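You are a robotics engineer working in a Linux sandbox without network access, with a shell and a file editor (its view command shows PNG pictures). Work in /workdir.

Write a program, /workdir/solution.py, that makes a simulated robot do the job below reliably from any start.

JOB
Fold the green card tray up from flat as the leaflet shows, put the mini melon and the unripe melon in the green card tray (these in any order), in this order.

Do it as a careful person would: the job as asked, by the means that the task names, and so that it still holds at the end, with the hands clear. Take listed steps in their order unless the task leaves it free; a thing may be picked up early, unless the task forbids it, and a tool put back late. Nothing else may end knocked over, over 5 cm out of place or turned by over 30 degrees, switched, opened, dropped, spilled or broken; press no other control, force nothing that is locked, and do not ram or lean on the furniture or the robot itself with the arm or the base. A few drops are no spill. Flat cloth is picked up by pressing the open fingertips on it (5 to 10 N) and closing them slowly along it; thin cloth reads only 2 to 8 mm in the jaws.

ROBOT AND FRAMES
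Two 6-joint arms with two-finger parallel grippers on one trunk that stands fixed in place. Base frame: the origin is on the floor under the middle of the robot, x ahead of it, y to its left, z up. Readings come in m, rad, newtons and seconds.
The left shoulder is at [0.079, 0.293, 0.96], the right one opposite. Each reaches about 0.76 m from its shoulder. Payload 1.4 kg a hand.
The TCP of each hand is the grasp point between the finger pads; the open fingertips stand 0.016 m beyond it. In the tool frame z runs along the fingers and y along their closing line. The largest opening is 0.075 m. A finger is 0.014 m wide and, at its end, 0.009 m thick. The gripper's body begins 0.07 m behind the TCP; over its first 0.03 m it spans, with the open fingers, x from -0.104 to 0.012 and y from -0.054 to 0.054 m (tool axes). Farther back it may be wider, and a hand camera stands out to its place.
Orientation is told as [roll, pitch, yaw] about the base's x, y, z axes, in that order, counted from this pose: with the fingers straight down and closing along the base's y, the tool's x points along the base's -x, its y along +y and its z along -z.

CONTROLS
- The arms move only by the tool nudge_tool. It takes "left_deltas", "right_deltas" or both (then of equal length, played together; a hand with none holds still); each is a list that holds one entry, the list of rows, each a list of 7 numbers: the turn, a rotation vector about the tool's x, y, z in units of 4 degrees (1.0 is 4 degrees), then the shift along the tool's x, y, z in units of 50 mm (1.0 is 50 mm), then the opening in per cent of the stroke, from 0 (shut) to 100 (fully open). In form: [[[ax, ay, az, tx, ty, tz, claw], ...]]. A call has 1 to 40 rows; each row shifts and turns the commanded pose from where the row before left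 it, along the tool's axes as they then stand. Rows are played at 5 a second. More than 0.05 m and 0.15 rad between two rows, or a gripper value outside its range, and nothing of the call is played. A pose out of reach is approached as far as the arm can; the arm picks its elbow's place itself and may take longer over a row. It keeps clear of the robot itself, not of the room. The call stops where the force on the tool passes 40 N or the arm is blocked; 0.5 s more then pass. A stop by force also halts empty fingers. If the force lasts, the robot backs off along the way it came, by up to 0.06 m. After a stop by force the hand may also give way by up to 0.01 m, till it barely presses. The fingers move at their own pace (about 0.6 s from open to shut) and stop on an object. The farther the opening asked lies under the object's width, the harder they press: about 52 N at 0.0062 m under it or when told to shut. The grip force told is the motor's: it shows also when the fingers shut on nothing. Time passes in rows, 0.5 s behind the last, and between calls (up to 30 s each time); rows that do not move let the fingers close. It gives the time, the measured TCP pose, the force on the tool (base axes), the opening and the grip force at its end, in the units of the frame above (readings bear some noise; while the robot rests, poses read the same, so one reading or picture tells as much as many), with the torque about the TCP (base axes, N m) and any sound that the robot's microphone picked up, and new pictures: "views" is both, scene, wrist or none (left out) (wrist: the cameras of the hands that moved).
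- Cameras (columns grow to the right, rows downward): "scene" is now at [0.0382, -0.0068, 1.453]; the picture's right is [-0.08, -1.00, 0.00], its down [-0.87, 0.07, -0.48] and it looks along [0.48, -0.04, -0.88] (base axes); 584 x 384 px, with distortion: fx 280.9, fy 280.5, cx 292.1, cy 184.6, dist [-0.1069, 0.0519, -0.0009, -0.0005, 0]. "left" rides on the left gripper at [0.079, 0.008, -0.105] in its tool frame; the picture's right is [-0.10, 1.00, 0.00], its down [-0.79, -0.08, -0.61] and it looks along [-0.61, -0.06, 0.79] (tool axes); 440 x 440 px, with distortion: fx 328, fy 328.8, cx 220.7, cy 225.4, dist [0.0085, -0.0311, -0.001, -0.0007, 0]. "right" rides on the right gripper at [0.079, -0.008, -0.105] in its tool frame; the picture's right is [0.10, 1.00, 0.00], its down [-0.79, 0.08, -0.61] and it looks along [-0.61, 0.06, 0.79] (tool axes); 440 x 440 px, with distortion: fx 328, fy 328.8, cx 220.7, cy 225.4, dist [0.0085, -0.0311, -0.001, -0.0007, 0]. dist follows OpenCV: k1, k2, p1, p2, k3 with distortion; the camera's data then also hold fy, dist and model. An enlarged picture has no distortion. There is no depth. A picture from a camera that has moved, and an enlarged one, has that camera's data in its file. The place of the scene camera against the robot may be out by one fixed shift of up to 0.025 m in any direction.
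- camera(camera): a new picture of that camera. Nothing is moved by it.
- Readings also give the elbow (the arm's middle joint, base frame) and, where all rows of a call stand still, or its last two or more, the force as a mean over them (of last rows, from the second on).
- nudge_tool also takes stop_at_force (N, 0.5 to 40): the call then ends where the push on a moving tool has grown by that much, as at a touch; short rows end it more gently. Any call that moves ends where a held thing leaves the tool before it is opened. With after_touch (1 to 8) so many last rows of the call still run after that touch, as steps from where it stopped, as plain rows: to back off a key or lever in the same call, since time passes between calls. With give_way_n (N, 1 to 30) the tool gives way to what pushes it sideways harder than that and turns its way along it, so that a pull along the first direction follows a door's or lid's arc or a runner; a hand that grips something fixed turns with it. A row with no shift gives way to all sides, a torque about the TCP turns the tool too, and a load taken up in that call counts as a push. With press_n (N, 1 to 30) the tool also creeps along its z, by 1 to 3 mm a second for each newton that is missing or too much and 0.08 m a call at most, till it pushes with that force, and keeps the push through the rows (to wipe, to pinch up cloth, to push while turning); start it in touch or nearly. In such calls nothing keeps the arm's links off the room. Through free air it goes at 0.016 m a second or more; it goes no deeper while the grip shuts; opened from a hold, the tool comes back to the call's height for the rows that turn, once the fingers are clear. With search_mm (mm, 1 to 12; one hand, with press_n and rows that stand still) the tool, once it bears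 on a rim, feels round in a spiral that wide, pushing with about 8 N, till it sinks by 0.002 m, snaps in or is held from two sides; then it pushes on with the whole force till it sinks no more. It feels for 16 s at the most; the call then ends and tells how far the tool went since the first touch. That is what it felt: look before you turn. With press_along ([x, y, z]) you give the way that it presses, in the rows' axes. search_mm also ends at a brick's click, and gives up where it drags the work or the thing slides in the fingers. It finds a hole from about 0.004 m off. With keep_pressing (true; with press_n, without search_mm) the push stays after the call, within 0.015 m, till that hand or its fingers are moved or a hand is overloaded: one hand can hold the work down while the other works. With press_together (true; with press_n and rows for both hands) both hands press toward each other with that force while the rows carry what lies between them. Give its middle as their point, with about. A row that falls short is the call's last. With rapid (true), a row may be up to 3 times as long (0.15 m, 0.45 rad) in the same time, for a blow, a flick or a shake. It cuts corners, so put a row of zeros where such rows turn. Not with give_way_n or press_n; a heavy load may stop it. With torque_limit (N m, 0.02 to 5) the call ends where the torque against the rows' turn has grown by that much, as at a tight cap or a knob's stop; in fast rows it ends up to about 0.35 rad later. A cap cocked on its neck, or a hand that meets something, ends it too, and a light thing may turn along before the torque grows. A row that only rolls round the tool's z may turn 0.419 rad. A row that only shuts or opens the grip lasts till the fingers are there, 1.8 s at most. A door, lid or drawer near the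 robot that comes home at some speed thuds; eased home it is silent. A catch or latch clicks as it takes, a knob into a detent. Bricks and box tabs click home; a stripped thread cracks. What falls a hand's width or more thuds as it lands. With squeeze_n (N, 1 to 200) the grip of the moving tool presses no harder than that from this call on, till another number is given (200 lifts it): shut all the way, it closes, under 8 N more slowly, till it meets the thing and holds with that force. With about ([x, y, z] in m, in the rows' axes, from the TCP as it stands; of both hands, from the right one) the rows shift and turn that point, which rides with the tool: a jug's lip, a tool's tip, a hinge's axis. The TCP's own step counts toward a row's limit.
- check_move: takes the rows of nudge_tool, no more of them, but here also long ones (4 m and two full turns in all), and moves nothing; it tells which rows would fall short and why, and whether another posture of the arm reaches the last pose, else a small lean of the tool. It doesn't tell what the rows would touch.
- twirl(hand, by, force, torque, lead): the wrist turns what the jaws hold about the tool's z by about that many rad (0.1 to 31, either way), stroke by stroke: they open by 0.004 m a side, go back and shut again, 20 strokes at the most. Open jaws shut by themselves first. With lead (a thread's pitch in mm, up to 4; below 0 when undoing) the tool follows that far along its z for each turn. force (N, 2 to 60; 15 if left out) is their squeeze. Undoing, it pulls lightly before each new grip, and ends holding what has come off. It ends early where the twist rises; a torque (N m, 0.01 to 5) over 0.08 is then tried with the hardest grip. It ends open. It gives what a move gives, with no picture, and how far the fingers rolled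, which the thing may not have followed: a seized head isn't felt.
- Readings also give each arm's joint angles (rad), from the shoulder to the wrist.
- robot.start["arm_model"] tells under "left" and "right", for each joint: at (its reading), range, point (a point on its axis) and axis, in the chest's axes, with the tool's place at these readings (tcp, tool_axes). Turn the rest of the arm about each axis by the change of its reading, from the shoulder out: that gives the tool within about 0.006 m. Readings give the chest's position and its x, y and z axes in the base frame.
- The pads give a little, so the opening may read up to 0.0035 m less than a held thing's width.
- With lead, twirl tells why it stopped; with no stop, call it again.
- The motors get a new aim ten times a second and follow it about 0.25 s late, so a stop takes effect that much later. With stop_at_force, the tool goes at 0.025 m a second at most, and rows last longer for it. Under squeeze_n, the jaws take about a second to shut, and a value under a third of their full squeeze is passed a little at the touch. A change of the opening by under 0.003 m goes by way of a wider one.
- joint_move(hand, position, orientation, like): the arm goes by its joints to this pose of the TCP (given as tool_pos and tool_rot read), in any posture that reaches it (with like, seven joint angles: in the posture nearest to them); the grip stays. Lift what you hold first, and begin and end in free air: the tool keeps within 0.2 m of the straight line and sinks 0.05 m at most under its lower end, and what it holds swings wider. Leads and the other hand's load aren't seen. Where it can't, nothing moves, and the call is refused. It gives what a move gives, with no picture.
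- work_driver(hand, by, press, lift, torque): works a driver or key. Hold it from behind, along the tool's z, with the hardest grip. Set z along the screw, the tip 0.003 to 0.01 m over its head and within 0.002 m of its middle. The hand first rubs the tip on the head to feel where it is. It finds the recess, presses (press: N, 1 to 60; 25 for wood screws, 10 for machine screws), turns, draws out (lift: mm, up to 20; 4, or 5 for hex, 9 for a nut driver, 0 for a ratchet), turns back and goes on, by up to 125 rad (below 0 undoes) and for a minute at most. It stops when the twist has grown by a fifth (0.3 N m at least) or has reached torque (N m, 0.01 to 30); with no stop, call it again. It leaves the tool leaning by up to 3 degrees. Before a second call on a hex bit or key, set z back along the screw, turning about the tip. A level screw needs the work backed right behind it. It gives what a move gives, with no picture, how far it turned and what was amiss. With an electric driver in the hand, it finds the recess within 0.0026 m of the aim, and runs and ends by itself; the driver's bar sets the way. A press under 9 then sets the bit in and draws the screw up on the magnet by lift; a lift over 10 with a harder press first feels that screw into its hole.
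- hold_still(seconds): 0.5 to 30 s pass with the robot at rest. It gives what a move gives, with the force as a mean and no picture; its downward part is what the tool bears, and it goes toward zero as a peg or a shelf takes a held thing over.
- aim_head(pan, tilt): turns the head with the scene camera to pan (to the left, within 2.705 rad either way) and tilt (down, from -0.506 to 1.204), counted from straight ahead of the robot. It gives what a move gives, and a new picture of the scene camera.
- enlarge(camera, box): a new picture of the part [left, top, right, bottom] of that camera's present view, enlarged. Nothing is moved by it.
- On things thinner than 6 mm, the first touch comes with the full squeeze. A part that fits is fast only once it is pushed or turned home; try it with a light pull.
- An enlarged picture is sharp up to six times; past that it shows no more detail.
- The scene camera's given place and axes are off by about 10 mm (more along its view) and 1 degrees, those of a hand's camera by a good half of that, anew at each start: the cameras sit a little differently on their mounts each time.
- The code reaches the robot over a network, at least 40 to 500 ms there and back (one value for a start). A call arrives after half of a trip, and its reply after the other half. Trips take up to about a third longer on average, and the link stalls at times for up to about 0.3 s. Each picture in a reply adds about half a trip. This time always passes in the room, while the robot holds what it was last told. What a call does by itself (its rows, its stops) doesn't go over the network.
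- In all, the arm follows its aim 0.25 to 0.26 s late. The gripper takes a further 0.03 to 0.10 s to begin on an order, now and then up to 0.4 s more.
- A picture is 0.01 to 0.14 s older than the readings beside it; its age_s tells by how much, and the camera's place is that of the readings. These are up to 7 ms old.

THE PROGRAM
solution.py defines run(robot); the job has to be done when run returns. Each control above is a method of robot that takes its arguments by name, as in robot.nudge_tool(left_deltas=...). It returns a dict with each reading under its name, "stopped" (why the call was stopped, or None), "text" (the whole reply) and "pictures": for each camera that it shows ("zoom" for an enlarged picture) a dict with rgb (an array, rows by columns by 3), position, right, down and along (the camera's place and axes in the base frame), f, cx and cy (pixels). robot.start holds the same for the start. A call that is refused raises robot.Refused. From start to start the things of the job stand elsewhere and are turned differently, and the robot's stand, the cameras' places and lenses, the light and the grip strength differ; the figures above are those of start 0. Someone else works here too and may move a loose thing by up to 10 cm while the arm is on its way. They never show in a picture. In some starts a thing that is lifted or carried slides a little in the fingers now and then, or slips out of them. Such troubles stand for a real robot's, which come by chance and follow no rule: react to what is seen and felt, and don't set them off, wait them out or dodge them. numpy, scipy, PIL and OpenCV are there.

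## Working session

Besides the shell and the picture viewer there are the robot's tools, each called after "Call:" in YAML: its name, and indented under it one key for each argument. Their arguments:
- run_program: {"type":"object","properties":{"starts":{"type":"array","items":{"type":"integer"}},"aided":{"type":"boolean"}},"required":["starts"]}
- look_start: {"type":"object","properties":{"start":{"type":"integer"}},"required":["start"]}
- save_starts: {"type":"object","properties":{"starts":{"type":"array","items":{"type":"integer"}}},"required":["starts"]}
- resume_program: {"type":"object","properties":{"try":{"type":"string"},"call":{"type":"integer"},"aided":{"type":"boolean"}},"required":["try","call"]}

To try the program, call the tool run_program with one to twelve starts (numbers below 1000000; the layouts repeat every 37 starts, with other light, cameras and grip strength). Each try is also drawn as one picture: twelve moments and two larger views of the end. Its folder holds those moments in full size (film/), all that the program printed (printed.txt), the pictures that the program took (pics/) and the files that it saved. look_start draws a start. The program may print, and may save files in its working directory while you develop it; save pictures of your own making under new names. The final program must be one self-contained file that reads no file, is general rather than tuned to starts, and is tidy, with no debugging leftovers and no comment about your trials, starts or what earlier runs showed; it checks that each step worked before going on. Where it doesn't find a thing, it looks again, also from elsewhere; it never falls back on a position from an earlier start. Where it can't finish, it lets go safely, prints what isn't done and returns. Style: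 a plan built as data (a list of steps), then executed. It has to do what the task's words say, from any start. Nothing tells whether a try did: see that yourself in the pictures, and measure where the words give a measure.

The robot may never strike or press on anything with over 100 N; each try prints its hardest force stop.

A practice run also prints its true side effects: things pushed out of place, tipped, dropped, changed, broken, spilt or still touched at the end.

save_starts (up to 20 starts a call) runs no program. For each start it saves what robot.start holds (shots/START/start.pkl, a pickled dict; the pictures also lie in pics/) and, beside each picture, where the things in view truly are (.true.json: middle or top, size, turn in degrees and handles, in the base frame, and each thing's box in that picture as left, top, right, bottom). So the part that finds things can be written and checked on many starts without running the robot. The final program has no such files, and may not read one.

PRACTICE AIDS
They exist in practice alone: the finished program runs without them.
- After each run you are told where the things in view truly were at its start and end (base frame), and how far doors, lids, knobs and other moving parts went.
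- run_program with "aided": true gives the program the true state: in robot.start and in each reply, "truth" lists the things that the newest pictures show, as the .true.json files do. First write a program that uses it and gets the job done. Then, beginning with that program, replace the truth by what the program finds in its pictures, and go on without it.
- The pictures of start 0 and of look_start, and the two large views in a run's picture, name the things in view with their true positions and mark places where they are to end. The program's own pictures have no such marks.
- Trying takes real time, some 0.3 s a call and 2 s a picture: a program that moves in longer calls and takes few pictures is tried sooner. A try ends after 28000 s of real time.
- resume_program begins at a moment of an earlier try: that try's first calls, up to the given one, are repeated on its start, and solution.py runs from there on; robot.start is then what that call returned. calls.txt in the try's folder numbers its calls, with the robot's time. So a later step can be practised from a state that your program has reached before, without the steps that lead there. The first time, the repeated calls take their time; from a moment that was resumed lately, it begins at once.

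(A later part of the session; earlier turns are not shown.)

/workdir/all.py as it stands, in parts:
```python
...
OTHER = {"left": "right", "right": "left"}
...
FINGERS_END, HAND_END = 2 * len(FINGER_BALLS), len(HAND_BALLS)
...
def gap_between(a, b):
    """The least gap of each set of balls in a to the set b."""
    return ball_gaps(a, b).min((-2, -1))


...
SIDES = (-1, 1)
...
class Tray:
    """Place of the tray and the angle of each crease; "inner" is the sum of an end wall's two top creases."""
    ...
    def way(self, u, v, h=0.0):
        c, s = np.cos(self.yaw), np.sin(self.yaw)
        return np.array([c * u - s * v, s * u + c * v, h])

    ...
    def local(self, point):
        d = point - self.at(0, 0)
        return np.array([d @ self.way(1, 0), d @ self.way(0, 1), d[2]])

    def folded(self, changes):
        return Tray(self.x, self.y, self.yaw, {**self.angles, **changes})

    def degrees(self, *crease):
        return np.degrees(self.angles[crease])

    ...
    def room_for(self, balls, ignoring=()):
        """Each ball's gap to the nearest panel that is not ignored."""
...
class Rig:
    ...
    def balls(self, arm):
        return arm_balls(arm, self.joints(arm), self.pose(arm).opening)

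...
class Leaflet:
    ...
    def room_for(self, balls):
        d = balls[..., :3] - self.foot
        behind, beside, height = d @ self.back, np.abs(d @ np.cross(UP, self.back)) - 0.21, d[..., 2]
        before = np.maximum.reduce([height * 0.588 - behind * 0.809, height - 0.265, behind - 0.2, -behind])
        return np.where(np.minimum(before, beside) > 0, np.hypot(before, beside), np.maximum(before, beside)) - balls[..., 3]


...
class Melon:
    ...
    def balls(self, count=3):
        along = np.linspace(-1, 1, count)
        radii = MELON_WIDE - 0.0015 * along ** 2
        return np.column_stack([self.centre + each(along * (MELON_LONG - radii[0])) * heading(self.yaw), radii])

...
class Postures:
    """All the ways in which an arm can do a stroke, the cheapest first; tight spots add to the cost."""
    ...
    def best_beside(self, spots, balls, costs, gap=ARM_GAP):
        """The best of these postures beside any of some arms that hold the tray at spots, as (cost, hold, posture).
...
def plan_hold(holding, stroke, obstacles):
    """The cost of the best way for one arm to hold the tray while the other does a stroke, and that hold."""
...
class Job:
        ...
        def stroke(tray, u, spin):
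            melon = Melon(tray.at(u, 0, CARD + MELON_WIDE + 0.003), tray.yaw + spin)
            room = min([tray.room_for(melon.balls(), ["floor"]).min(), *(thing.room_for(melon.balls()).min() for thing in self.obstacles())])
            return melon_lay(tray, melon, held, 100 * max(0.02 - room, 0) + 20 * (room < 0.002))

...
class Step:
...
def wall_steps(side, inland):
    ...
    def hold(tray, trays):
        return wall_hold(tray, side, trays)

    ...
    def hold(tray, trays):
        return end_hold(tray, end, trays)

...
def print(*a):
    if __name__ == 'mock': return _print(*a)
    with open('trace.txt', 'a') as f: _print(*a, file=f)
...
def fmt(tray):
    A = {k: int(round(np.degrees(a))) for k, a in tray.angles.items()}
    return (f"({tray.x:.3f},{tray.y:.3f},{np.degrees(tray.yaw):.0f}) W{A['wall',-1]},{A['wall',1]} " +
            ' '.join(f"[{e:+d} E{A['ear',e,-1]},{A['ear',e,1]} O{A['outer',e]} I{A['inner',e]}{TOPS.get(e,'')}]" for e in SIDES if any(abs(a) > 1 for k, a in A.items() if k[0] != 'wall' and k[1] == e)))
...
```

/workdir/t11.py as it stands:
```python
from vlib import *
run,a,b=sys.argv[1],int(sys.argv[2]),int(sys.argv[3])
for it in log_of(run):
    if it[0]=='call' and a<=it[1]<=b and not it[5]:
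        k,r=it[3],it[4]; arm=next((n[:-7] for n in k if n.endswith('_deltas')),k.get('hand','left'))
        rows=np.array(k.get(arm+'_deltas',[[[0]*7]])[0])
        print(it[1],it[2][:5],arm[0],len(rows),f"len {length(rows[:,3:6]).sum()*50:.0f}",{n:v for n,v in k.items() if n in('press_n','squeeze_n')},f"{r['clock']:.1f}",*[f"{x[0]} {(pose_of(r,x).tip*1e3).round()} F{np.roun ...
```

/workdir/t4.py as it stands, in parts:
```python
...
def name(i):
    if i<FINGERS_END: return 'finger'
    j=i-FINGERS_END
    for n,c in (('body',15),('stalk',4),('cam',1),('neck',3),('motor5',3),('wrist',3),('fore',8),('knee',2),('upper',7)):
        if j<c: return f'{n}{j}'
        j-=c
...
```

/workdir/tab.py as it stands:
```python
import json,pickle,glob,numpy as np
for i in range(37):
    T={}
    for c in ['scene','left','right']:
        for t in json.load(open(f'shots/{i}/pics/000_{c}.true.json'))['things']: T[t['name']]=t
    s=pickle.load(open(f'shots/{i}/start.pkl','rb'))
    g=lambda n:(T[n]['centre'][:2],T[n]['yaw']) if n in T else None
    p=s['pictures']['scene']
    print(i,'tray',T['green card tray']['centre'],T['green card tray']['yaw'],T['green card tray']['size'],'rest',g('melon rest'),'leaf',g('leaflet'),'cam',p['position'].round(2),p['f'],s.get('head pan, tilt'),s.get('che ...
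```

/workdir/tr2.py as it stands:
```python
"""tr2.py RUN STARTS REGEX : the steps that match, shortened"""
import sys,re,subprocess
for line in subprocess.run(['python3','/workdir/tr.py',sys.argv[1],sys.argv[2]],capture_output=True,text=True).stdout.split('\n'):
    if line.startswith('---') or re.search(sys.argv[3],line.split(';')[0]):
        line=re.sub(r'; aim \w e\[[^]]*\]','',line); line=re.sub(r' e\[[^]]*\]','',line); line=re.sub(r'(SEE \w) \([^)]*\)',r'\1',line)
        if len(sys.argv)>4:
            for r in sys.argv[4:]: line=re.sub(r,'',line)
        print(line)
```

```bash
cd /workdir && cat > t21.py <<'EOF'
import re,glob,numpy as np
rows=[]
for f in sorted(glob.glob('runs/05[0-9]*/trace.txt')):
    for st in open(f).read().split('== '):
        m=re.match(r'#(\d+) \d+s (fold|crease) the (near|far)',st)
        p=re.search(r'posture (\w) at \[([^]]*)\] z\(([^,]*),([^)]*)\) x(\S+)',st)
        if not(m and p): continue
        s=1 if m[3]=='far' else -1
        P=re.findall(r'pushed (-\d )?\w \[([^]]*)\] F\[([^]]*)\] w\S+ \S+ W(-?\d+),(-?\d+)',st); see=re.search(r'SEE \w \S+ W(-?\d+),(-?\d+)',st)
        roll=(float(p[5])-90*s)%360; roll=min(roll,360-roll)
        g=lambda t:[round(float(x)) for x in t.split()]
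        rows.append((round(roll),f[5:8]+f[14:-10],m[3][0],p[1],f'back{-s*float(p[4]):+.2f} side{abs(float(p[3])):.2f}',*[f"{x[0]}v{g(x[1])[1]*s} h{g(x[1])[2]} F{g(x[2])[1]*s},{g(x[2])[2]} W{x[3+(s>0)]}" for x in P],'|',see[1+(s>0)] if see else ''))
for r in sorted(rows): print(*r)
EOF
python3 t21.py
```

```text
85 05016 n r back+0.22 side0.36 v35 h39 F9,14 W139 -4 v35 h38 F8,16 W141 | 83
87 0500 n r back+0.23 side0.19 v36 h28 F9,12 W142 -2 v32 h21 F7,16 W151 | 90
87 05011 n r back+0.23 side0.19 v32 h37 F8,12 W140 -1 v27 h29 F6,19 W150 | 89
87 0502 n r back+0.23 side0.19 v37 h30 F8,9 W140 -2 v33 h23 F8,19 W147 | 88
87 05029 n r back+0.23 side0.19 v31 h34 F5,13 W142 -3 v29 h29 F9,17 W147 | 88
87 0504 n r back+0.23 side0.19 v35 h33 F7,13 W141 -2 v31 h26 F7,19 W150 | 89
87 0508 n r back+0.23 side0.19 v34 h34 F8,11 W140 -1 v30 h25 F7,17 W150 | 89
87 05121 n r back+0.23 side0.19 v34 h30 F6,13 W140 -4 v33 h28 F8,16 W142 | 84
87 05137 n r back+0.23 side0.19 | 41
87 05137 n r back+0.23 side0.19 | 45
87 05137 n r back+0.23 side0.19 | 46
87 05137 n r back+0.23 side0.19 | 47
87 05142 n r back+0.23 side0.19 v73 h41 F14,27 W92 -5 v73 h41 F14,27 W92 | 91
87 05145 n r back+0.23 side0.19 v35 h32 F8,12 W140 -2 v32 h25 F8,17 W148 | 89
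87 05148 n r back+0.23 side0.19 v37 h36 F9,10 W140 -2 v34 h29 F7,17 W148 | 88
87 05151 n r back+0.23 side0.19 v39 h32 F6,12 W141 -3 v36 h27 F4,16 W146 | 86
87 05156 n l back+0.23 side0.19 v37 h31 F3,11 W140 -2 v33 h25 F7,18 W149 | 92
88 05141 n r back+0.23 side0.19 v37 h34 F7,13 W141 -3 v34 h28 F6,16 W148 | 89
120 05150 n r back+0.22 side0.36 v42 h34 F7,10 W140 -2 v38 h26 F8,17 W147 | 87
121 0501 n r back+0.23 side0.19 v40 h34 F10,14 W143 -3 v37 h30 F7,18 W149 | 92
124 05138 n r back+0.22 side0.36 v40 h40 F7,12 W142 -3 v37 h34 F6,17 W148 | 90
125 05143 n r back+0.22 side0.36 v36 h44 F5,12 W141 -2 v32 h36 F8,16 W151 | 92
125 05150 f l back+0.22 side0.36 v30 h31 F5,11 W139 -1 v24 h22 F4,19 W152 | 93
150 05016 f l back+0.10 side0.20 v39 h31 F8,18 W136 -5 v39 h31 F8,18 W136 | 80
152 05151 f l back+0.09 side0.37 v30 h31 F5,12 W141 -2 v26 h25 F3,18 W149 | 93
175 05029 f l back+0.22 side0.36 v37 h33 F7,9 W140 -1 v33 h26 F8,17 W151 | 93
175 0504 f l back+0.22 side0.36 v60 h25 F13,6 W113 -1 v64 h12 F12,8 W113 | 113
175 0508 f l back+0.22 side0.36 v36 h34 F8,11 W141 -2 v32 h28 F7,16 W149 | 91
175 05121 f l back+0.22 side0.36 v37 h37 F7,12 W141 -2 v33 h31 F6,18 W148 | 93
175 05145 f l back+0.22 side0.36 v36 h34 F7,10 W140 -2 v33 h28 F7,16 W148 | 91
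177 0500 f l back+0.23 side0.19 v40 h33 F16,27 W130 -5 v40 h33 F16,27 W130 | 77
177 05011 f l back+0.23 side0.19 v35 h26 F9,14 W143 -1 v29 h14 F6,12 W158 | 95
177 0502 f l back+0.23 side0.19 v38 h29 F9,9 W139 -1 v33 h21 F7,17 W150 | 92
177 05141 f l back+0.23 side0.19 v37 h30 F6,12 W140 -3 v33 h25 F8,18 W148 | 90
177 05148 f l back+0.23 side0.19 v30 h26 F8,14 W142 -3 v26 h20 F9,16 W150 | 117
177 05173 f l back+0.23 side0.19 v37 h30 F7,11 W141 -1 v32 h20 F6,15 W156 | 96
177 05173 n r back+0.23 side0.19 v35 h30 F6,14 W144 -1 v29 h17 F5,12 W160 | 96
178 05138 f l back+0.09 side0.37 v53 h23 F8,7 W111 -1 v57 h12 F8,5 W111 | 68
178 05138 f l back+0.09 side0.37 v53 h24 F10,4 W112 -1 v57 h11 F8,6 W112 | 68
178 05138 f l back+0.09 side0.37 v53 h26 F9,7 W111 -1 v57 h14 F9,7 W111 | 67
178 05138 f l back+0.09 side0.37 v55 h21 F8,4 W107 -1 v59 h9 F7,4 W107 | 109
179 0501 f l back+0.09 side0.37 v44 h29 F7,9 W128 -1 v50 h19 F7,11 W128 | 76
179 05143 f l back+0.10 side0.20 v33 h34 F6,22 W136 -5 v33 h34 F6,22 W136 | 79
179 05143 f l back+0.10 side0.20 v33 h35 F9,24 W136 -5 v33 h35 F9,24 W136 | 79
179 05143 f l back-0.05 side0.37 v38 h31 F7,8 W134 -1 v44 h22 F4,10 W134 | 77
179 05156 f r back-0.05 side0.37 v36 h35 F7,12 W138 -2 v34 h30 F7,18 W144 | 88
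```

```bash
cd /workdir && python3 tr2.py 051 38,41,43,45,48,50,51,56,21,73 'drag' '\[[-+]1 E[^]]*\] ?' ' s\.[0-9]+W off [0-9]+mm' | cut -c1-170 | grep -A1 -E "SWING|---" | grep -v '^--$' | head -70; python3 t11.py 051_start38 72 84 | cut -c1-190
```

```text
--- 38
#47 drag to (.477,.128,-92) W; SEE l W2,15
#64 drag SWING .095 (.401,.105,-48) W; hold [93 -2] l at [-94 -7 -1] z(-.05,.13) x-22; STOP #81 row17 r 40N; SEE l W2,14
#89 drag to (.467,.137,-87) W
#89 drag SWING .095 (.418,.115,-62) W; hold [93 -1] l at [-95 -6 -0] z(-.03,.14) x-77; STOP #104 row17 r 40N; SEE l W2,14
#111 drag to (.453,.165,-83) W; SEE l W2,14
#126 drag SWING .095 (.414,.143,-58) W; hold [93 1] l at [-95 -7 -0] z(-.03,.14) x-77; STOP #141 row14 r 40N; SEE l W3,15
#175 drag to (.457,.171,-82) W; SEE l W1,14
#188 drag SWING .095 (.418,.155,-57) W; hold [94 -1] l at [-95 -7 -0] z(-.03,.14) x-78; SEE l W3,14
#211 drag to (.452,.188,-77) W; SEE l W1,14
#226 drag SWING .095 (.413,.167,-52) W; hold [93 1] l at [-96 -7 -0] z(-.03,.14) x-78; STOP #241 row13 r 40N; SEE l W3,14
#249 drag to (.454,.145,-76) W; SEE l W2,14
#264 drag SWING .095 (.411,.133,-51) W; hold [92 -2] l at [-96 -7 -0] z(-.03,.14) x-78; SEE l W3,14
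#490 drag to (.394,.152,-90) W; SEE l W91,54
--- 41
#45 drag to (.361,.088,-47) W; SEE l W1,15
--- 43
#23 drag to (.425,.147,-82) W; SEE l W0,-1
#79 drag SWING .095 (.427,.154,-61) W; hold [96 -2] l at [-93 -2 -0] z(-.03,.14) x-78; SEE l W-1,13
#102 drag to (.517,.154,-79) W; SEE l W-1,14
#117 drag SWING .095 (.470,.143,-52) W; hold [90 -2] l at [-94 -2 1] z(.10,.16) x-33; STOP #132 row14 r 40N; SEE l W-1,13
#140 drag to (.485,.178,-76) W; SEE l W-1,13
#155 drag SWING .095 (.464,.144,-51) W; aim r ; hold [91 -2] l at [-94 -2 1] z(.10,.16) x-33; STOP #172 row18 l 40N; SEE l W-1,13
#221 drag to (.398,.131,-79) W; aim l O-+4; SEE l W91,13 W-+5
--- 45
#23 drag to (.518,.061,-98) W; SEE l W1,-1
#36 drag SWING .095 (.451,.065,-52) W; hold [92 1] l at [-97 -3 4] z(.07,.18) x-66; STOP #51 row12 r 40N; SEE l W2,-1
#58 drag to (.526,.076,-96) W
#58 drag SWING .095 (.447,.065,-51) W; hold [92 -0] l at [-97 -3 3] z(.07,.18) x-66; STOP #74 row19 l 40N; SEE l W2,-2
#82 drag to (.530,.145,-88) W; SEE l W0,-2
#97 drag SWING .095 (.470,.112,-43) W; aim l E--+4; hold [96 0] l at [-99 -2 5] z(.07,.18) x-22; STOP #112 row15 r 40N; SEE l W1,-1 E--+5
#127 drag to (.532,.113,-84) W; aim l E--+6; SEE l W0,-2 E--+5
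#141 drag SWING .095 (.470,.084,-39) W; aim r E--+6; aim l E--+7; hold [94 -1] l at [-98 -3 3] z(.07,.18) x-66; STOP #156 row20 l 40N; SEE l W1,-1 E--+7
#164 drag to (.517,.104,-74) W
#164 drag SWING .095 (.475,.094,-49) W; aim r E--+5; aim l E--+5; hold [95 3] l at [-98 -3 4] z(.10,.16) x-76; SEE l W3,-1 E--+5
#187 drag to (.541,.035,-64) W; aim l E--+6; SEE l W2,0 E--+6
#202 drag SWING .095 (.481,-.009,-19) ; !! arms cannot reach that part of tray; SEE l W3,0 E--+6
#209 drag to (.501,.101,-64) W; aim l E--+6; SEE l W4,0 E--+6
#222 drag SWING .095 (.483,.058,-40) W; aim r E--+5; aim l E--+5; hold [95 -0] l at [-98 -3 4] z(.10,.16) x-76; STOP #238 row16 l 40N; SEE l W5,1 W-+4 E--+5
#246 drag to (.508,.074,-60) W
#246 drag SWING .095 (.477,.049,-35) W; aim r W-+4 E--+6; aim l W-+4 E--+5; hold [95 1] l at [-98 -2 2] z(-.03,.14) x-77; SEE l W5,0 W-+4 E--+5
#369 drag to (.428,.091,-88) W; SEE l W89,91
--- 48
#134 drag to (.403,.091,-81) W; aim l W++25 E-++7 E+++8; SEE l W87,117 W++27 E-++6 E+++9; !! tray is not seen clearly; SEE l W88,117 W++26 E-++7 E+++8
--- 50
#44 drag to (.277,.055,-58) W; SEE l W4,12 W-+4
--- 51
#46 drag to (.367,.150,-55) W; SEE l W1,12
#63 drag SWING .095 (.320,.134,-31) W; !! arms cannot reach that part of tray; SEE l W1,12 
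#70 drag to (.377,.103,-56) W; SEE l W2,12
#83 drag SWING .095 (.340,.081,-31) W; hold [94 -0] l at [-97 -1 -3] z(.00,.00) x148; STOP #99 row11 l 40N; SEE l W1,11
#161 drag to (.337,.137,-75) W; aim l W+-4; SEE l W86,10 W+-5
--- 56
#23 drag to (.420,.192,-111) ; SEE l W3,-3
#36 drag SWING .095 (.473,.177,-139) ; aim r W-+5; hold [96 -3] l at [-98 4 -1] z(.00,.00) x32; SEE l W1,-3
#59 drag to (.442,.162,-129) ; SEE l W1,-3
#87 drag SWING .095 (.489,.065,-174) ; hold [97 -2] l at [-98 3 -0] z(-.20,.21) x24; SEE l W1,-2
#221 drag to (.435,.149,-110) ; SEE l W92,18
--- 21
#46 drag to (.383,.026,-59) W; aim l W-+4 E+-+4; SEE l W5,12 W-+5
--- 73
#79 drag to (.374,.153,-31) W; aim l E+++47; SEE l W3,96 E+++47
72 nudge r 6 len 135 {} 186.8 l [ 322.  411. 1069.] F[ 1. -0.  1.] w74.6 g0 r [464.  38. 764.] F[0. 1. 1.] w0.0 g37 
73 nudge r 3 len 18 {} 188.3 l [ 322.  411. 1069.] F[1. 0. 1.] w74.6 g0 r [464.  37. 746.] F[-2. -1.  3.] w0.0 g37 
74 nudge r 5 len 0 {'press_n': 6.0} 190.0 l [ 322.  411. 1069.] F[ 2. -1.  1.] w74.6 g0 r [463.  38. 745.] F[ 2. -0.  8.] w0.0 g37 
75 nudge l 10 len 303 {} 192.8 l [471. 225. 895.] F[-5.  0. -1.] w74.6 g0 r [463.  38. 745.] F[ 0. -0.  6.] w0.0 g37 
78 nudge l 2 len 0 {} 195.4 l [474. 224. 895.] F[-4. -1. -0.] w0.0 g40 r [463.  38. 745.] F[ 1. -1.  8.] w0.0 g37 
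79 nudge l 6 len 140 {} 197.3 l [467. 225. 755.] F[-1.  0.  2.] w0.0 g40 r [463.  38. 745.] F[ 0. -1.  6.] w0.0 g37 
80 nudge l 3 len 18 {} 198.6 l [466. 224. 742.] F[-2.  1.  4.] w0.0 g40 r [463.  38. 745.] F[ 0. -1.  8.] w0.0 g37 
81 nudge l 23 len 173 {'press_n': 10} 202.6 l [423. 209. 742.] F[-3.  1.  4.] w0.0 g40 r [463.  40. 748.] F[-3. -1.  1.] w0.0 g0 
82 nudge l 4 len 50 {} 204.2 l [417. 209. 787.] F[-0.  0. -1.] w0.0 g40 r [463.  40. 747.] F[6. 2. 1.] w0.0 g0 
83 joint l 1 len 0 {} 205.1 l [417. 209. 787.] F[ 0. -0. -0.] w0.0 g40 r [463.  40. 747.] F[6. 2. 2.] w0.0 g0 
84 nudge l 5 len 126 {} 206.8 l [417. 208. 914.] F[-0.  1. -2.] w0.0 g40 r [463.  40. 748.] F[5. 2. 2.] w0.0 g0 
```

```bash
cd /workdir && cat > t22.py <<'EOF'
import os; os.environ['OMP_NUM_THREADS']=os.environ['OPENBLAS_NUM_THREADS']='1'
from vlib import *
inl=lambda p:.05
(ln,fn),(lf,ff)=(wall_steps(s,inl) for s in SIDES)
def cost(step,t):
    s=step.stroke(t); return plan_hold(step.hold(t,s.trays),s,[])[0]
def row(a):
    yaw,y=a; out=[]
    for x in(.34,.38,.42,.46,.5):
        t=Tray(x,y,np.radians(yaw)); r=np.radians
        c=[cost(lf,t),cost(ff[0],t.folded({('wall',1):r(15)})),cost(ln,t.folded({('wall',1):r(88)})),cost(fn[0],t.folded({('wall',1):r(88),('wall',-1):r(20)}))]
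        out.append(''.join('-' if v>9 else str(int(round(v))) for v in c))
    return f'{yaw} y{y:+.2f} '+' '.join(out)
if __name__=='__main__':
    from multiprocessing import Pool
    for l in Pool(2).imap(row,[(yaw,y) for yaw in(-112,-97,-85,-60,-40) for y in(0,.06,.12,.18,.24)]): print(l,flush=True)
EOF
time python3 t22.py; python3 tab.py 2>/dev/null | cut -c1-110 | head -40
```

```text
-112 y+0.00 1267 2265 2255 4355 -455
-112 y+0.06 1267 1255 4255 9355 -475
-112 y+0.12 1267 1255 3255 -375 -585
-112 y+0.18 2266 2255 3375 -4-6 ---6
-112 y+0.24 3297 2375 53-- ---- ---9
-97 y+0.00 22-- 2278 2365 2574 --75
-97 y+0.06 22-- 1367 1465 -874 --74
-97 y+0.12 22-- 1367 1565 3-84 --93
-97 y+0.18 23-- 1377 1486 3984 ---3
-97 y+0.24 23-- 13-- 1496 6--5 ---5
-85 y+0.00 22-- 2378 2466 2774 --75
-85 y+0.06 22-- 228- 2377 2774 --73
-85 y+0.12 22-- 127- 1367 2663 --63
-85 y+0.18 22-- 126- 2367 2763 --83
-85 y+0.24 22-- 137- 1487 27-3 ---3
-60 y+0.00 1255 1155 2255 4255 4355
-60 y+0.06 1265 1155 2255 4255 4355
-60 y+0.12 1265 2165 2255 4255 4355
-60 y+0.18 2276 2175 3255 4355 --76
-60 y+0.24 22-6 3265 5354 --74 ----
-40 y+0.00 2255 2154 1135 2135 3225
-40 y+0.06 2255 2125 2125 2125 3265
-40 y+0.12 2255 2125 2125 2235 54--
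-40 y+0.18 2255 1135 4255 -6-- ----
-40 y+0.24 3255 -377 ---- ---- ----
0 tray [0.282, 0.058, 0.741] -44.0 [0.246, 0.138, 0.003] rest ([0.716, -0.137], 106.0) leaf ([0.587, 0.349], -
1 tray [0.43, 0.161, 0.741] -91.0 [0.246, 0.138, 0.003] rest None leaf None cam [0.22 0.76 1.3 ] 360.5 None [0
2 tray [0.429, 0.118, 0.741] 124.0 [0.246, 0.138, 0.003] rest None leaf ([0.556, 0.432], -39.0) cam [ 0.09 -0.
3 tray [0.418, 0.214, 0.741] -51.0 [0.246, 0.138, 0.003] rest None leaf None cam [ 0.24 -0.28  2.11] 478.9 Non
4 tray [0.295, 0.093, 0.741] -48.0 [0.246, 0.138, 0.003] rest None leaf ([0.632, 0.322], -44.0) cam [ 0.19 -0.
5 tray [0.314, 0.112, 0.741] -33.0 [0.246, 0.138, 0.003] rest None leaf ([0.592, 0.311], -25.0) cam [ 0.12 -0.
6 tray [0.481, 0.207, 0.741] -82.0 [0.246, 0.138, 0.003] rest None leaf None cam [0.32 0.31 1.78] 416.9 None [
7 tray [0.395, 0.134, 0.741] -67.0 [0.246, 0.138, 0.003] rest None leaf None cam [ 0.08 -0.19  2.1 ] 478.9 Non
8 tray [0.504, 0.197, 0.741] -97.0 [0.246, 0.138, 0.003] rest ([0.495, -0.304], -174.0) leaf None cam [0.32 0.
9 tray [0.438, 0.131, 0.741] -44.0 [0.246, 0.138, 0.003] rest None leaf ([0.666, 0.372], -52.0) cam [ 0.3  -0.
10 tray [0.463, 0.218, 0.741] -101.0 [0.246, 0.138, 0.003] rest ([0.477, -0.251], -38.0) leaf None cam [0.26 0
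11 tray [0.393, 0.092, 0.741] -30.0 [0.246, 0.138, 0.003] rest None leaf ([0.55, 0.432], -43.0) cam [ 0.29 -0.
12 tray [0.329, 0.086, 0.741] -38.0 [0.246, 0.138, 0.003] rest None leaf ([0.543, 0.374], -51.0) cam [0.03 0.0
13 tray [0.297, 0.147, 0.741] -58.0 [0.246, 0.138, 0.003] rest None leaf ([0.479, 0.338], -45.0) cam [ 0.13 -0
14 tray [0.303, 0.242, 0.741] -56.0 [0.246, 0.138, 0.003] rest None leaf ([0.539, 0.374], -47.0) cam [0.05 0.0
15 tray [0.472, 0.01, 0.741] -48.0 [0.246, 0.138, 0.003] rest None leaf ([0.5, 0.372], -32.0) cam [ 0.39 -0.24
16 tray [0.316, 0.059, 0.742] -63.0 [0.246, 0.138, 0.003] rest None leaf None cam [ 0.11 -0.39  2.09] 478.9 No
17 tray [0.363, 0.018, 0.741] -58.0 [0.246, 0.138, 0.003] rest None leaf None cam [ 0.16 -0.2   1.69] 419.9 No
18 tray [0.357, 0.153, 0.741] -55.0 [0.246, 0.138, 0.003] rest None leaf None cam [ 0.22 -0.2   2.2 ] 478.9 No
19 tray [0.516, 0.258, 0.741] -112.0 [0.246, 0.138, 0.003] rest ([0.567, -0.171], 38.0) leaf None cam [0.27 0.
20 tray [0.383, 0.185, 0.741] -40.0 [0.246, 0.138, 0.003] rest None leaf None cam [ 0.22 -0.31  2.08] 478.9 No
21 tray [0.41, 0.066, 0.741] -60.0 [0.246, 0.138, 0.003] rest None leaf ([0.526, 0.331], -36.0) cam [ 0.13 -0.
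22 tray [0.344, 0.055, 0.741] -61.0 [0.246, 0.138, 0.003] rest None leaf ([0.503, 0.378], -55.0) cam [-0.4   0
23 tray [0.335, 0.077, 0.741] -44.0 [0.246, 0.138, 0.003] rest None leaf None cam [ 0.15 -0.49  2.07] 478.9 No
24 tray [0.369, 0.105, 0.741] -47.0 [0.246, 0.138, 0.003] rest None leaf ([0.539, 0.312], -48.0) cam [ 0.05 -0
25 tray [0.274, 0.144, 0.741] -77.0 [0.246, 0.138, 0.003] rest None leaf ([0.555, 0.335], -58.0) cam [0.02 0.0
26 tray [0.473, 0.189, 0.741] -79.0 [0.246, 0.138, 0.003] rest None leaf None cam [0.36 0.39 1.69] 301.6 None 
27 tray [0.359, 0.165, 0.741] -20.0 [0.246, 0.138, 0.003] rest None leaf None cam [ 0.34 -0.08  1.78] 467.2 No
28 tray [0.43, 0.0, 0.741] -40.0 [0.246, 0.138, 0.003] rest None leaf None cam [ 0.26 -0.27  1.75] 457.7 None 
29 tray [0.408, 0.117, 0.741] -32.0 [0.246, 0.138, 0.003] rest None leaf None cam [ 0.6  -0.27  1.74] 289.3 No
30 tray [0.322, 0.105, 0.741] -34.0 [0.246, 0.138, 0.003] rest None leaf None cam [ 0.35 -0.11  1.84] 387.4 No
31 tray [0.354, 0.09, 0.741] -59.0 [0.246, 0.138, 0.003] rest None leaf ([0.527, 0.305], -50.0) cam [0.04 0.01
32 tray [0.462, 0.202, 0.741] -105.0 [0.246, 0.138, 0.003] rest ([0.483, -0.257], -28.0) leaf None cam [ 0.26 
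33 tray [0.295, 0.147, 0.741] -30.0 [0.246, 0.138, 0.003] rest None leaf ([0.552, 0.432], -30.0) cam [ 0.55 -0
34 tray [0.355, 0.251, 0.741] -13.0 [0.246, 0.138, 0.003] rest None leaf None cam [ 0.5  -0.23  1.75] 364.8 No
35 tray [0.451, -0.001, 0.741] -31.0 [0.246, 0.138, 0.003] rest ([0.696, -0.248], -100.0) leaf None cam [ 0.26
36 tray [0.311, 0.123, 0.741] -60.0 [0.246, 0.138, 0.003] rest None leaf None cam [ 0.17 -0.32  2.09] 478.9 No
real	1m44.685s
user	3m7.671s
sys	0m8.660s
```

```bash
cd /workdir && cat > t23.py <<'EOF'
from t22 import *
r=np.radians
def show(step,t):
    s=step.stroke(t); c,h=plan_hold(step.hold(t,s.trays),s,[])
    if h is None: print('none'); return
    H=Postures(h.arm,step.hold(t,s.trays),[]); P=Postures(OTHER[h.arm],s,[]); c,i,j=P.best_beside(H.path[0].point+H.shift,H.balls[:,0],H.cost)
    gap=gap_between(P.balls[j].reshape(-1,4)[None],H.balls[i,0])[0]; card=min(x.room_for(H.balls[i,0][:HAND_END],('floor',)).min() for x in s.trays)
    d=lambda p:f"{(t.local(p.path[0].point+p.shift)*1e3).round()[:2]} z({p.R[:,2]@t.way(1,0):.2f},{p.R[:,2]@t.way(0,1):.2f}) x{np.degrees(np.arctan2(p.R[:,0]@t.way(0,1),p.R[:,0]@t.way(1,0))):.0f}"
    print(f'{step.name[:14]} {fmt(t)[:28]} c{c:.1f} hold {h.arm[0]} {H.cost[i]:.1f} card {card*1e3:.0f} {d(H[i])} | work {P.cost[j]:.1f} {d(P[j])} gap {gap*1e3:.0f}')
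if __name__=='__main__':
  for yaw in(-55,-40,-25):
    t=Tray(.41,.06,r(yaw))
    show(fn[0],t.folded({('wall',1):r(88),('wall',-1):r(20)})); show(fn[0],t.folded({('wall',1):r(15),('wall',-1):r(20)})); show(ff[0],t.folded({('wall',-1):r(88),('wall',1):r(15)})); show(ln,t.folded({('wall',1):r(88)}))
EOF
python3 t23.py; python3 tr.py 051 50 '' 'turn in' | sed -E 's/\[[-+]1 E[^]]*\] ?//g; s/ w\.[0-9]//g' | cut -c1-400 | head -12
```

```text
fold the near  (0.410,0.060,-55) W20,88  c4.6 hold l 1.1 card 12 [-85.  26.] z(0.00,-0.10) x-180 | work 1.0 [  35. -129.] z(-0.36,0.22) x-175 gap 40
fold the near  (0.410,0.060,-55) W20,15  c1.5 hold l 0.5 card 23 [ 0. 26.] z(0.14,-0.21) x-122 | work 0.2 [  70. -129.] z(-0.19,0.23) x-177 gap 49
fold the far l (0.410,0.060,-55) W88,15  c2.0 hold r 0.4 card 14 [ 45. -26.] z(-0.00,0.21) x-121 | work 0.5 [-35. 131.] z(0.36,-0.22) x-95 gap 51
lift the near  (0.410,0.060,-55) W0,88  c5.0 hold l 1.1 card 10 [ 0. 26.] z(0.14,-0.21) x152 | work 0.6 [  80. -132.] z(-0.25,-0.10) x179 gap 42
fold the near  (0.410,0.060,-40) W20,88  c4.9 hold l 1.0 card 11 [-45.  26.] z(0.14,-0.21) x88 | work 0.8 [ 100. -129.] z(-0.36,0.22) x150 gap 52
fold the near  (0.410,0.060,-40) W20,15  c1.6 hold l 0.5 card 23 [ 0. 26.] z(0.14,-0.21) x-122 | work 0.2 [  70. -129.] z(-0.19,0.23) x-177 gap 48
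fold the far l (0.410,0.060,-40) W88,15  c2.0 hold r 0.4 card 14 [ 45. -26.] z(-0.00,0.21) x-121 | work 0.5 [-35. 131.] z(0.36,-0.22) x-95 gap 52
lift the near  (0.410,0.060,-40) W0,88  c2.9 hold l 0.4 card 16 [45. 13.] z(0.14,-0.21) x152 | work 1.2 [   0. -132.] z(0.25,-0.10) x1 gap 42
fold the near  (0.410,0.060,-25) W20,88  c3.5 hold l 1.1 card 10 [45. 26.] z(0.14,-0.21) x152 | work 1.1 [ -35. -129.] z(0.36,0.22) x145 gap 41
fold the near  (0.410,0.060,-25) W20,15  c1.6 hold l 0.5 card 23 [ 0. 26.] z(0.14,-0.21) x-122 | work 0.2 [  70. -129.] z(-0.19,0.23) x-177 gap 47
fold the far l (0.410,0.060,-25) W88,15  c1.9 hold r 0.4 card 14 [ 45. -26.] z(-0.00,0.21) x-121 | work 0.5 [-35. 131.] z(0.36,-0.22) x-95 gap 54
lift the near  (0.410,0.060,-25) W0,88  c2.2 hold l 0.0 card 18 [45. -0.] z(0.00,-0.21) x151 | work 0.8 [  -0. -132.] z(0.25,-0.10) x1 gap 41
--- 50
survey (.307,.146,-58) W0,-2 share .92 11mm scene [-12 0 11 -7 -13 -1] mounts {'l': [-3.0, 4.0, 11.0], 'r': [-.0, 2.0, 5.0]}; melons m [.552 -.158 .782] off [4 -1 10] 1 u [.563 -.057 .771] off [10 1 -1] -3; leaflet [.419 .278] 42 [-.008 -.008]
#23 31s lift far W; hold [46 -13] l at [51 129 -5] z(-.13,.10) x-179; at edge 2 dz 1 True l [52 136 2] F[-2 4 6]; lifted l [52 116 41] F[-0 9 -2] (.298,.147,-58) W0,37 ; SEE l (.307,.145,-58) W3,13
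#44 drag to (.277,.055,-58) W; SEE l (.279,.078,-60) W4,12 s.92W off 11mm W-+4
#61 169s fold far W; hold [83 -27] l at [36 127 -3] z(.36,-.22) x-145; pushed l [32 30 31] F[-2 5 11] (.266,.082,-58) W0,139 ; pushed -1 l [32 24 22] F[-3 4 19] (.266,.083,-58) W0,152 ; SEE l (.274,.080,-58) W1,93 
#89 drag to (.304,.200,-48) W; SEE l (.308,.201,-46) W2,93 s.93W off 10mm
#106 280s lift near W; hold [-46 25] r at [42 -134 2] z(-.25,-.10) x179; at edge 7 dz 3 True r [44 -135 7] F[-1 -4 -2]; lifted r [42 -77 58] F[-1 -5 1] (.307,.207,-42) W0,92 ; SEE r (.317,.206,-42) W-1,94 
#129 345s lift near W; hold [-47 23] r at [42 -133 1] z(-.25,-.10) x179; at edge 6 dz 2 True r [44 -136 7] F[0 -9 0]; lifted r [43 -77 57] F[-0 -4 0] (.316,.212,-38) W0,92 ; SEE r (.326,.211,-38) W0,94 E++-16
#145 drag to (.386,.121,-38) W; aim l E++-10; SEE l (.383,.131,-36) W2,93 s.83W off 12mm E++-7
#161 453s lift near W; aim l E++-5; aim r E++-5; hold [85 9] r at [41 -127 1] z(.13,-.10) x1; at edge 6 dz 4 True r [40 -130 10] F[-1 -8 -1]; lifted r [40 -106 56] F[-1 -14 2] (.372,.133,-37) W53,93 ; !! right hand did not get where it was sent; NOWAY .000 .011 [.013 .18 ] [[.99, .86, 1.29, 1.09, 1.69, -1.52], [.05, -.05, 1.45, 1.4, 1.57, -.0]] [.42 .93 1.25 .87 1.32 -.19] r [38 -104 60] F[0 2 1];
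#196 drag to (.412,-.020,-56) ; SEE l (.422,-.007,-54) W24,93 s.88W off 10mm
#209 drag to (.422,-.037,-54) ; SEE l (.429,-.024,-53) W24,93 s.85W off 9mm
```

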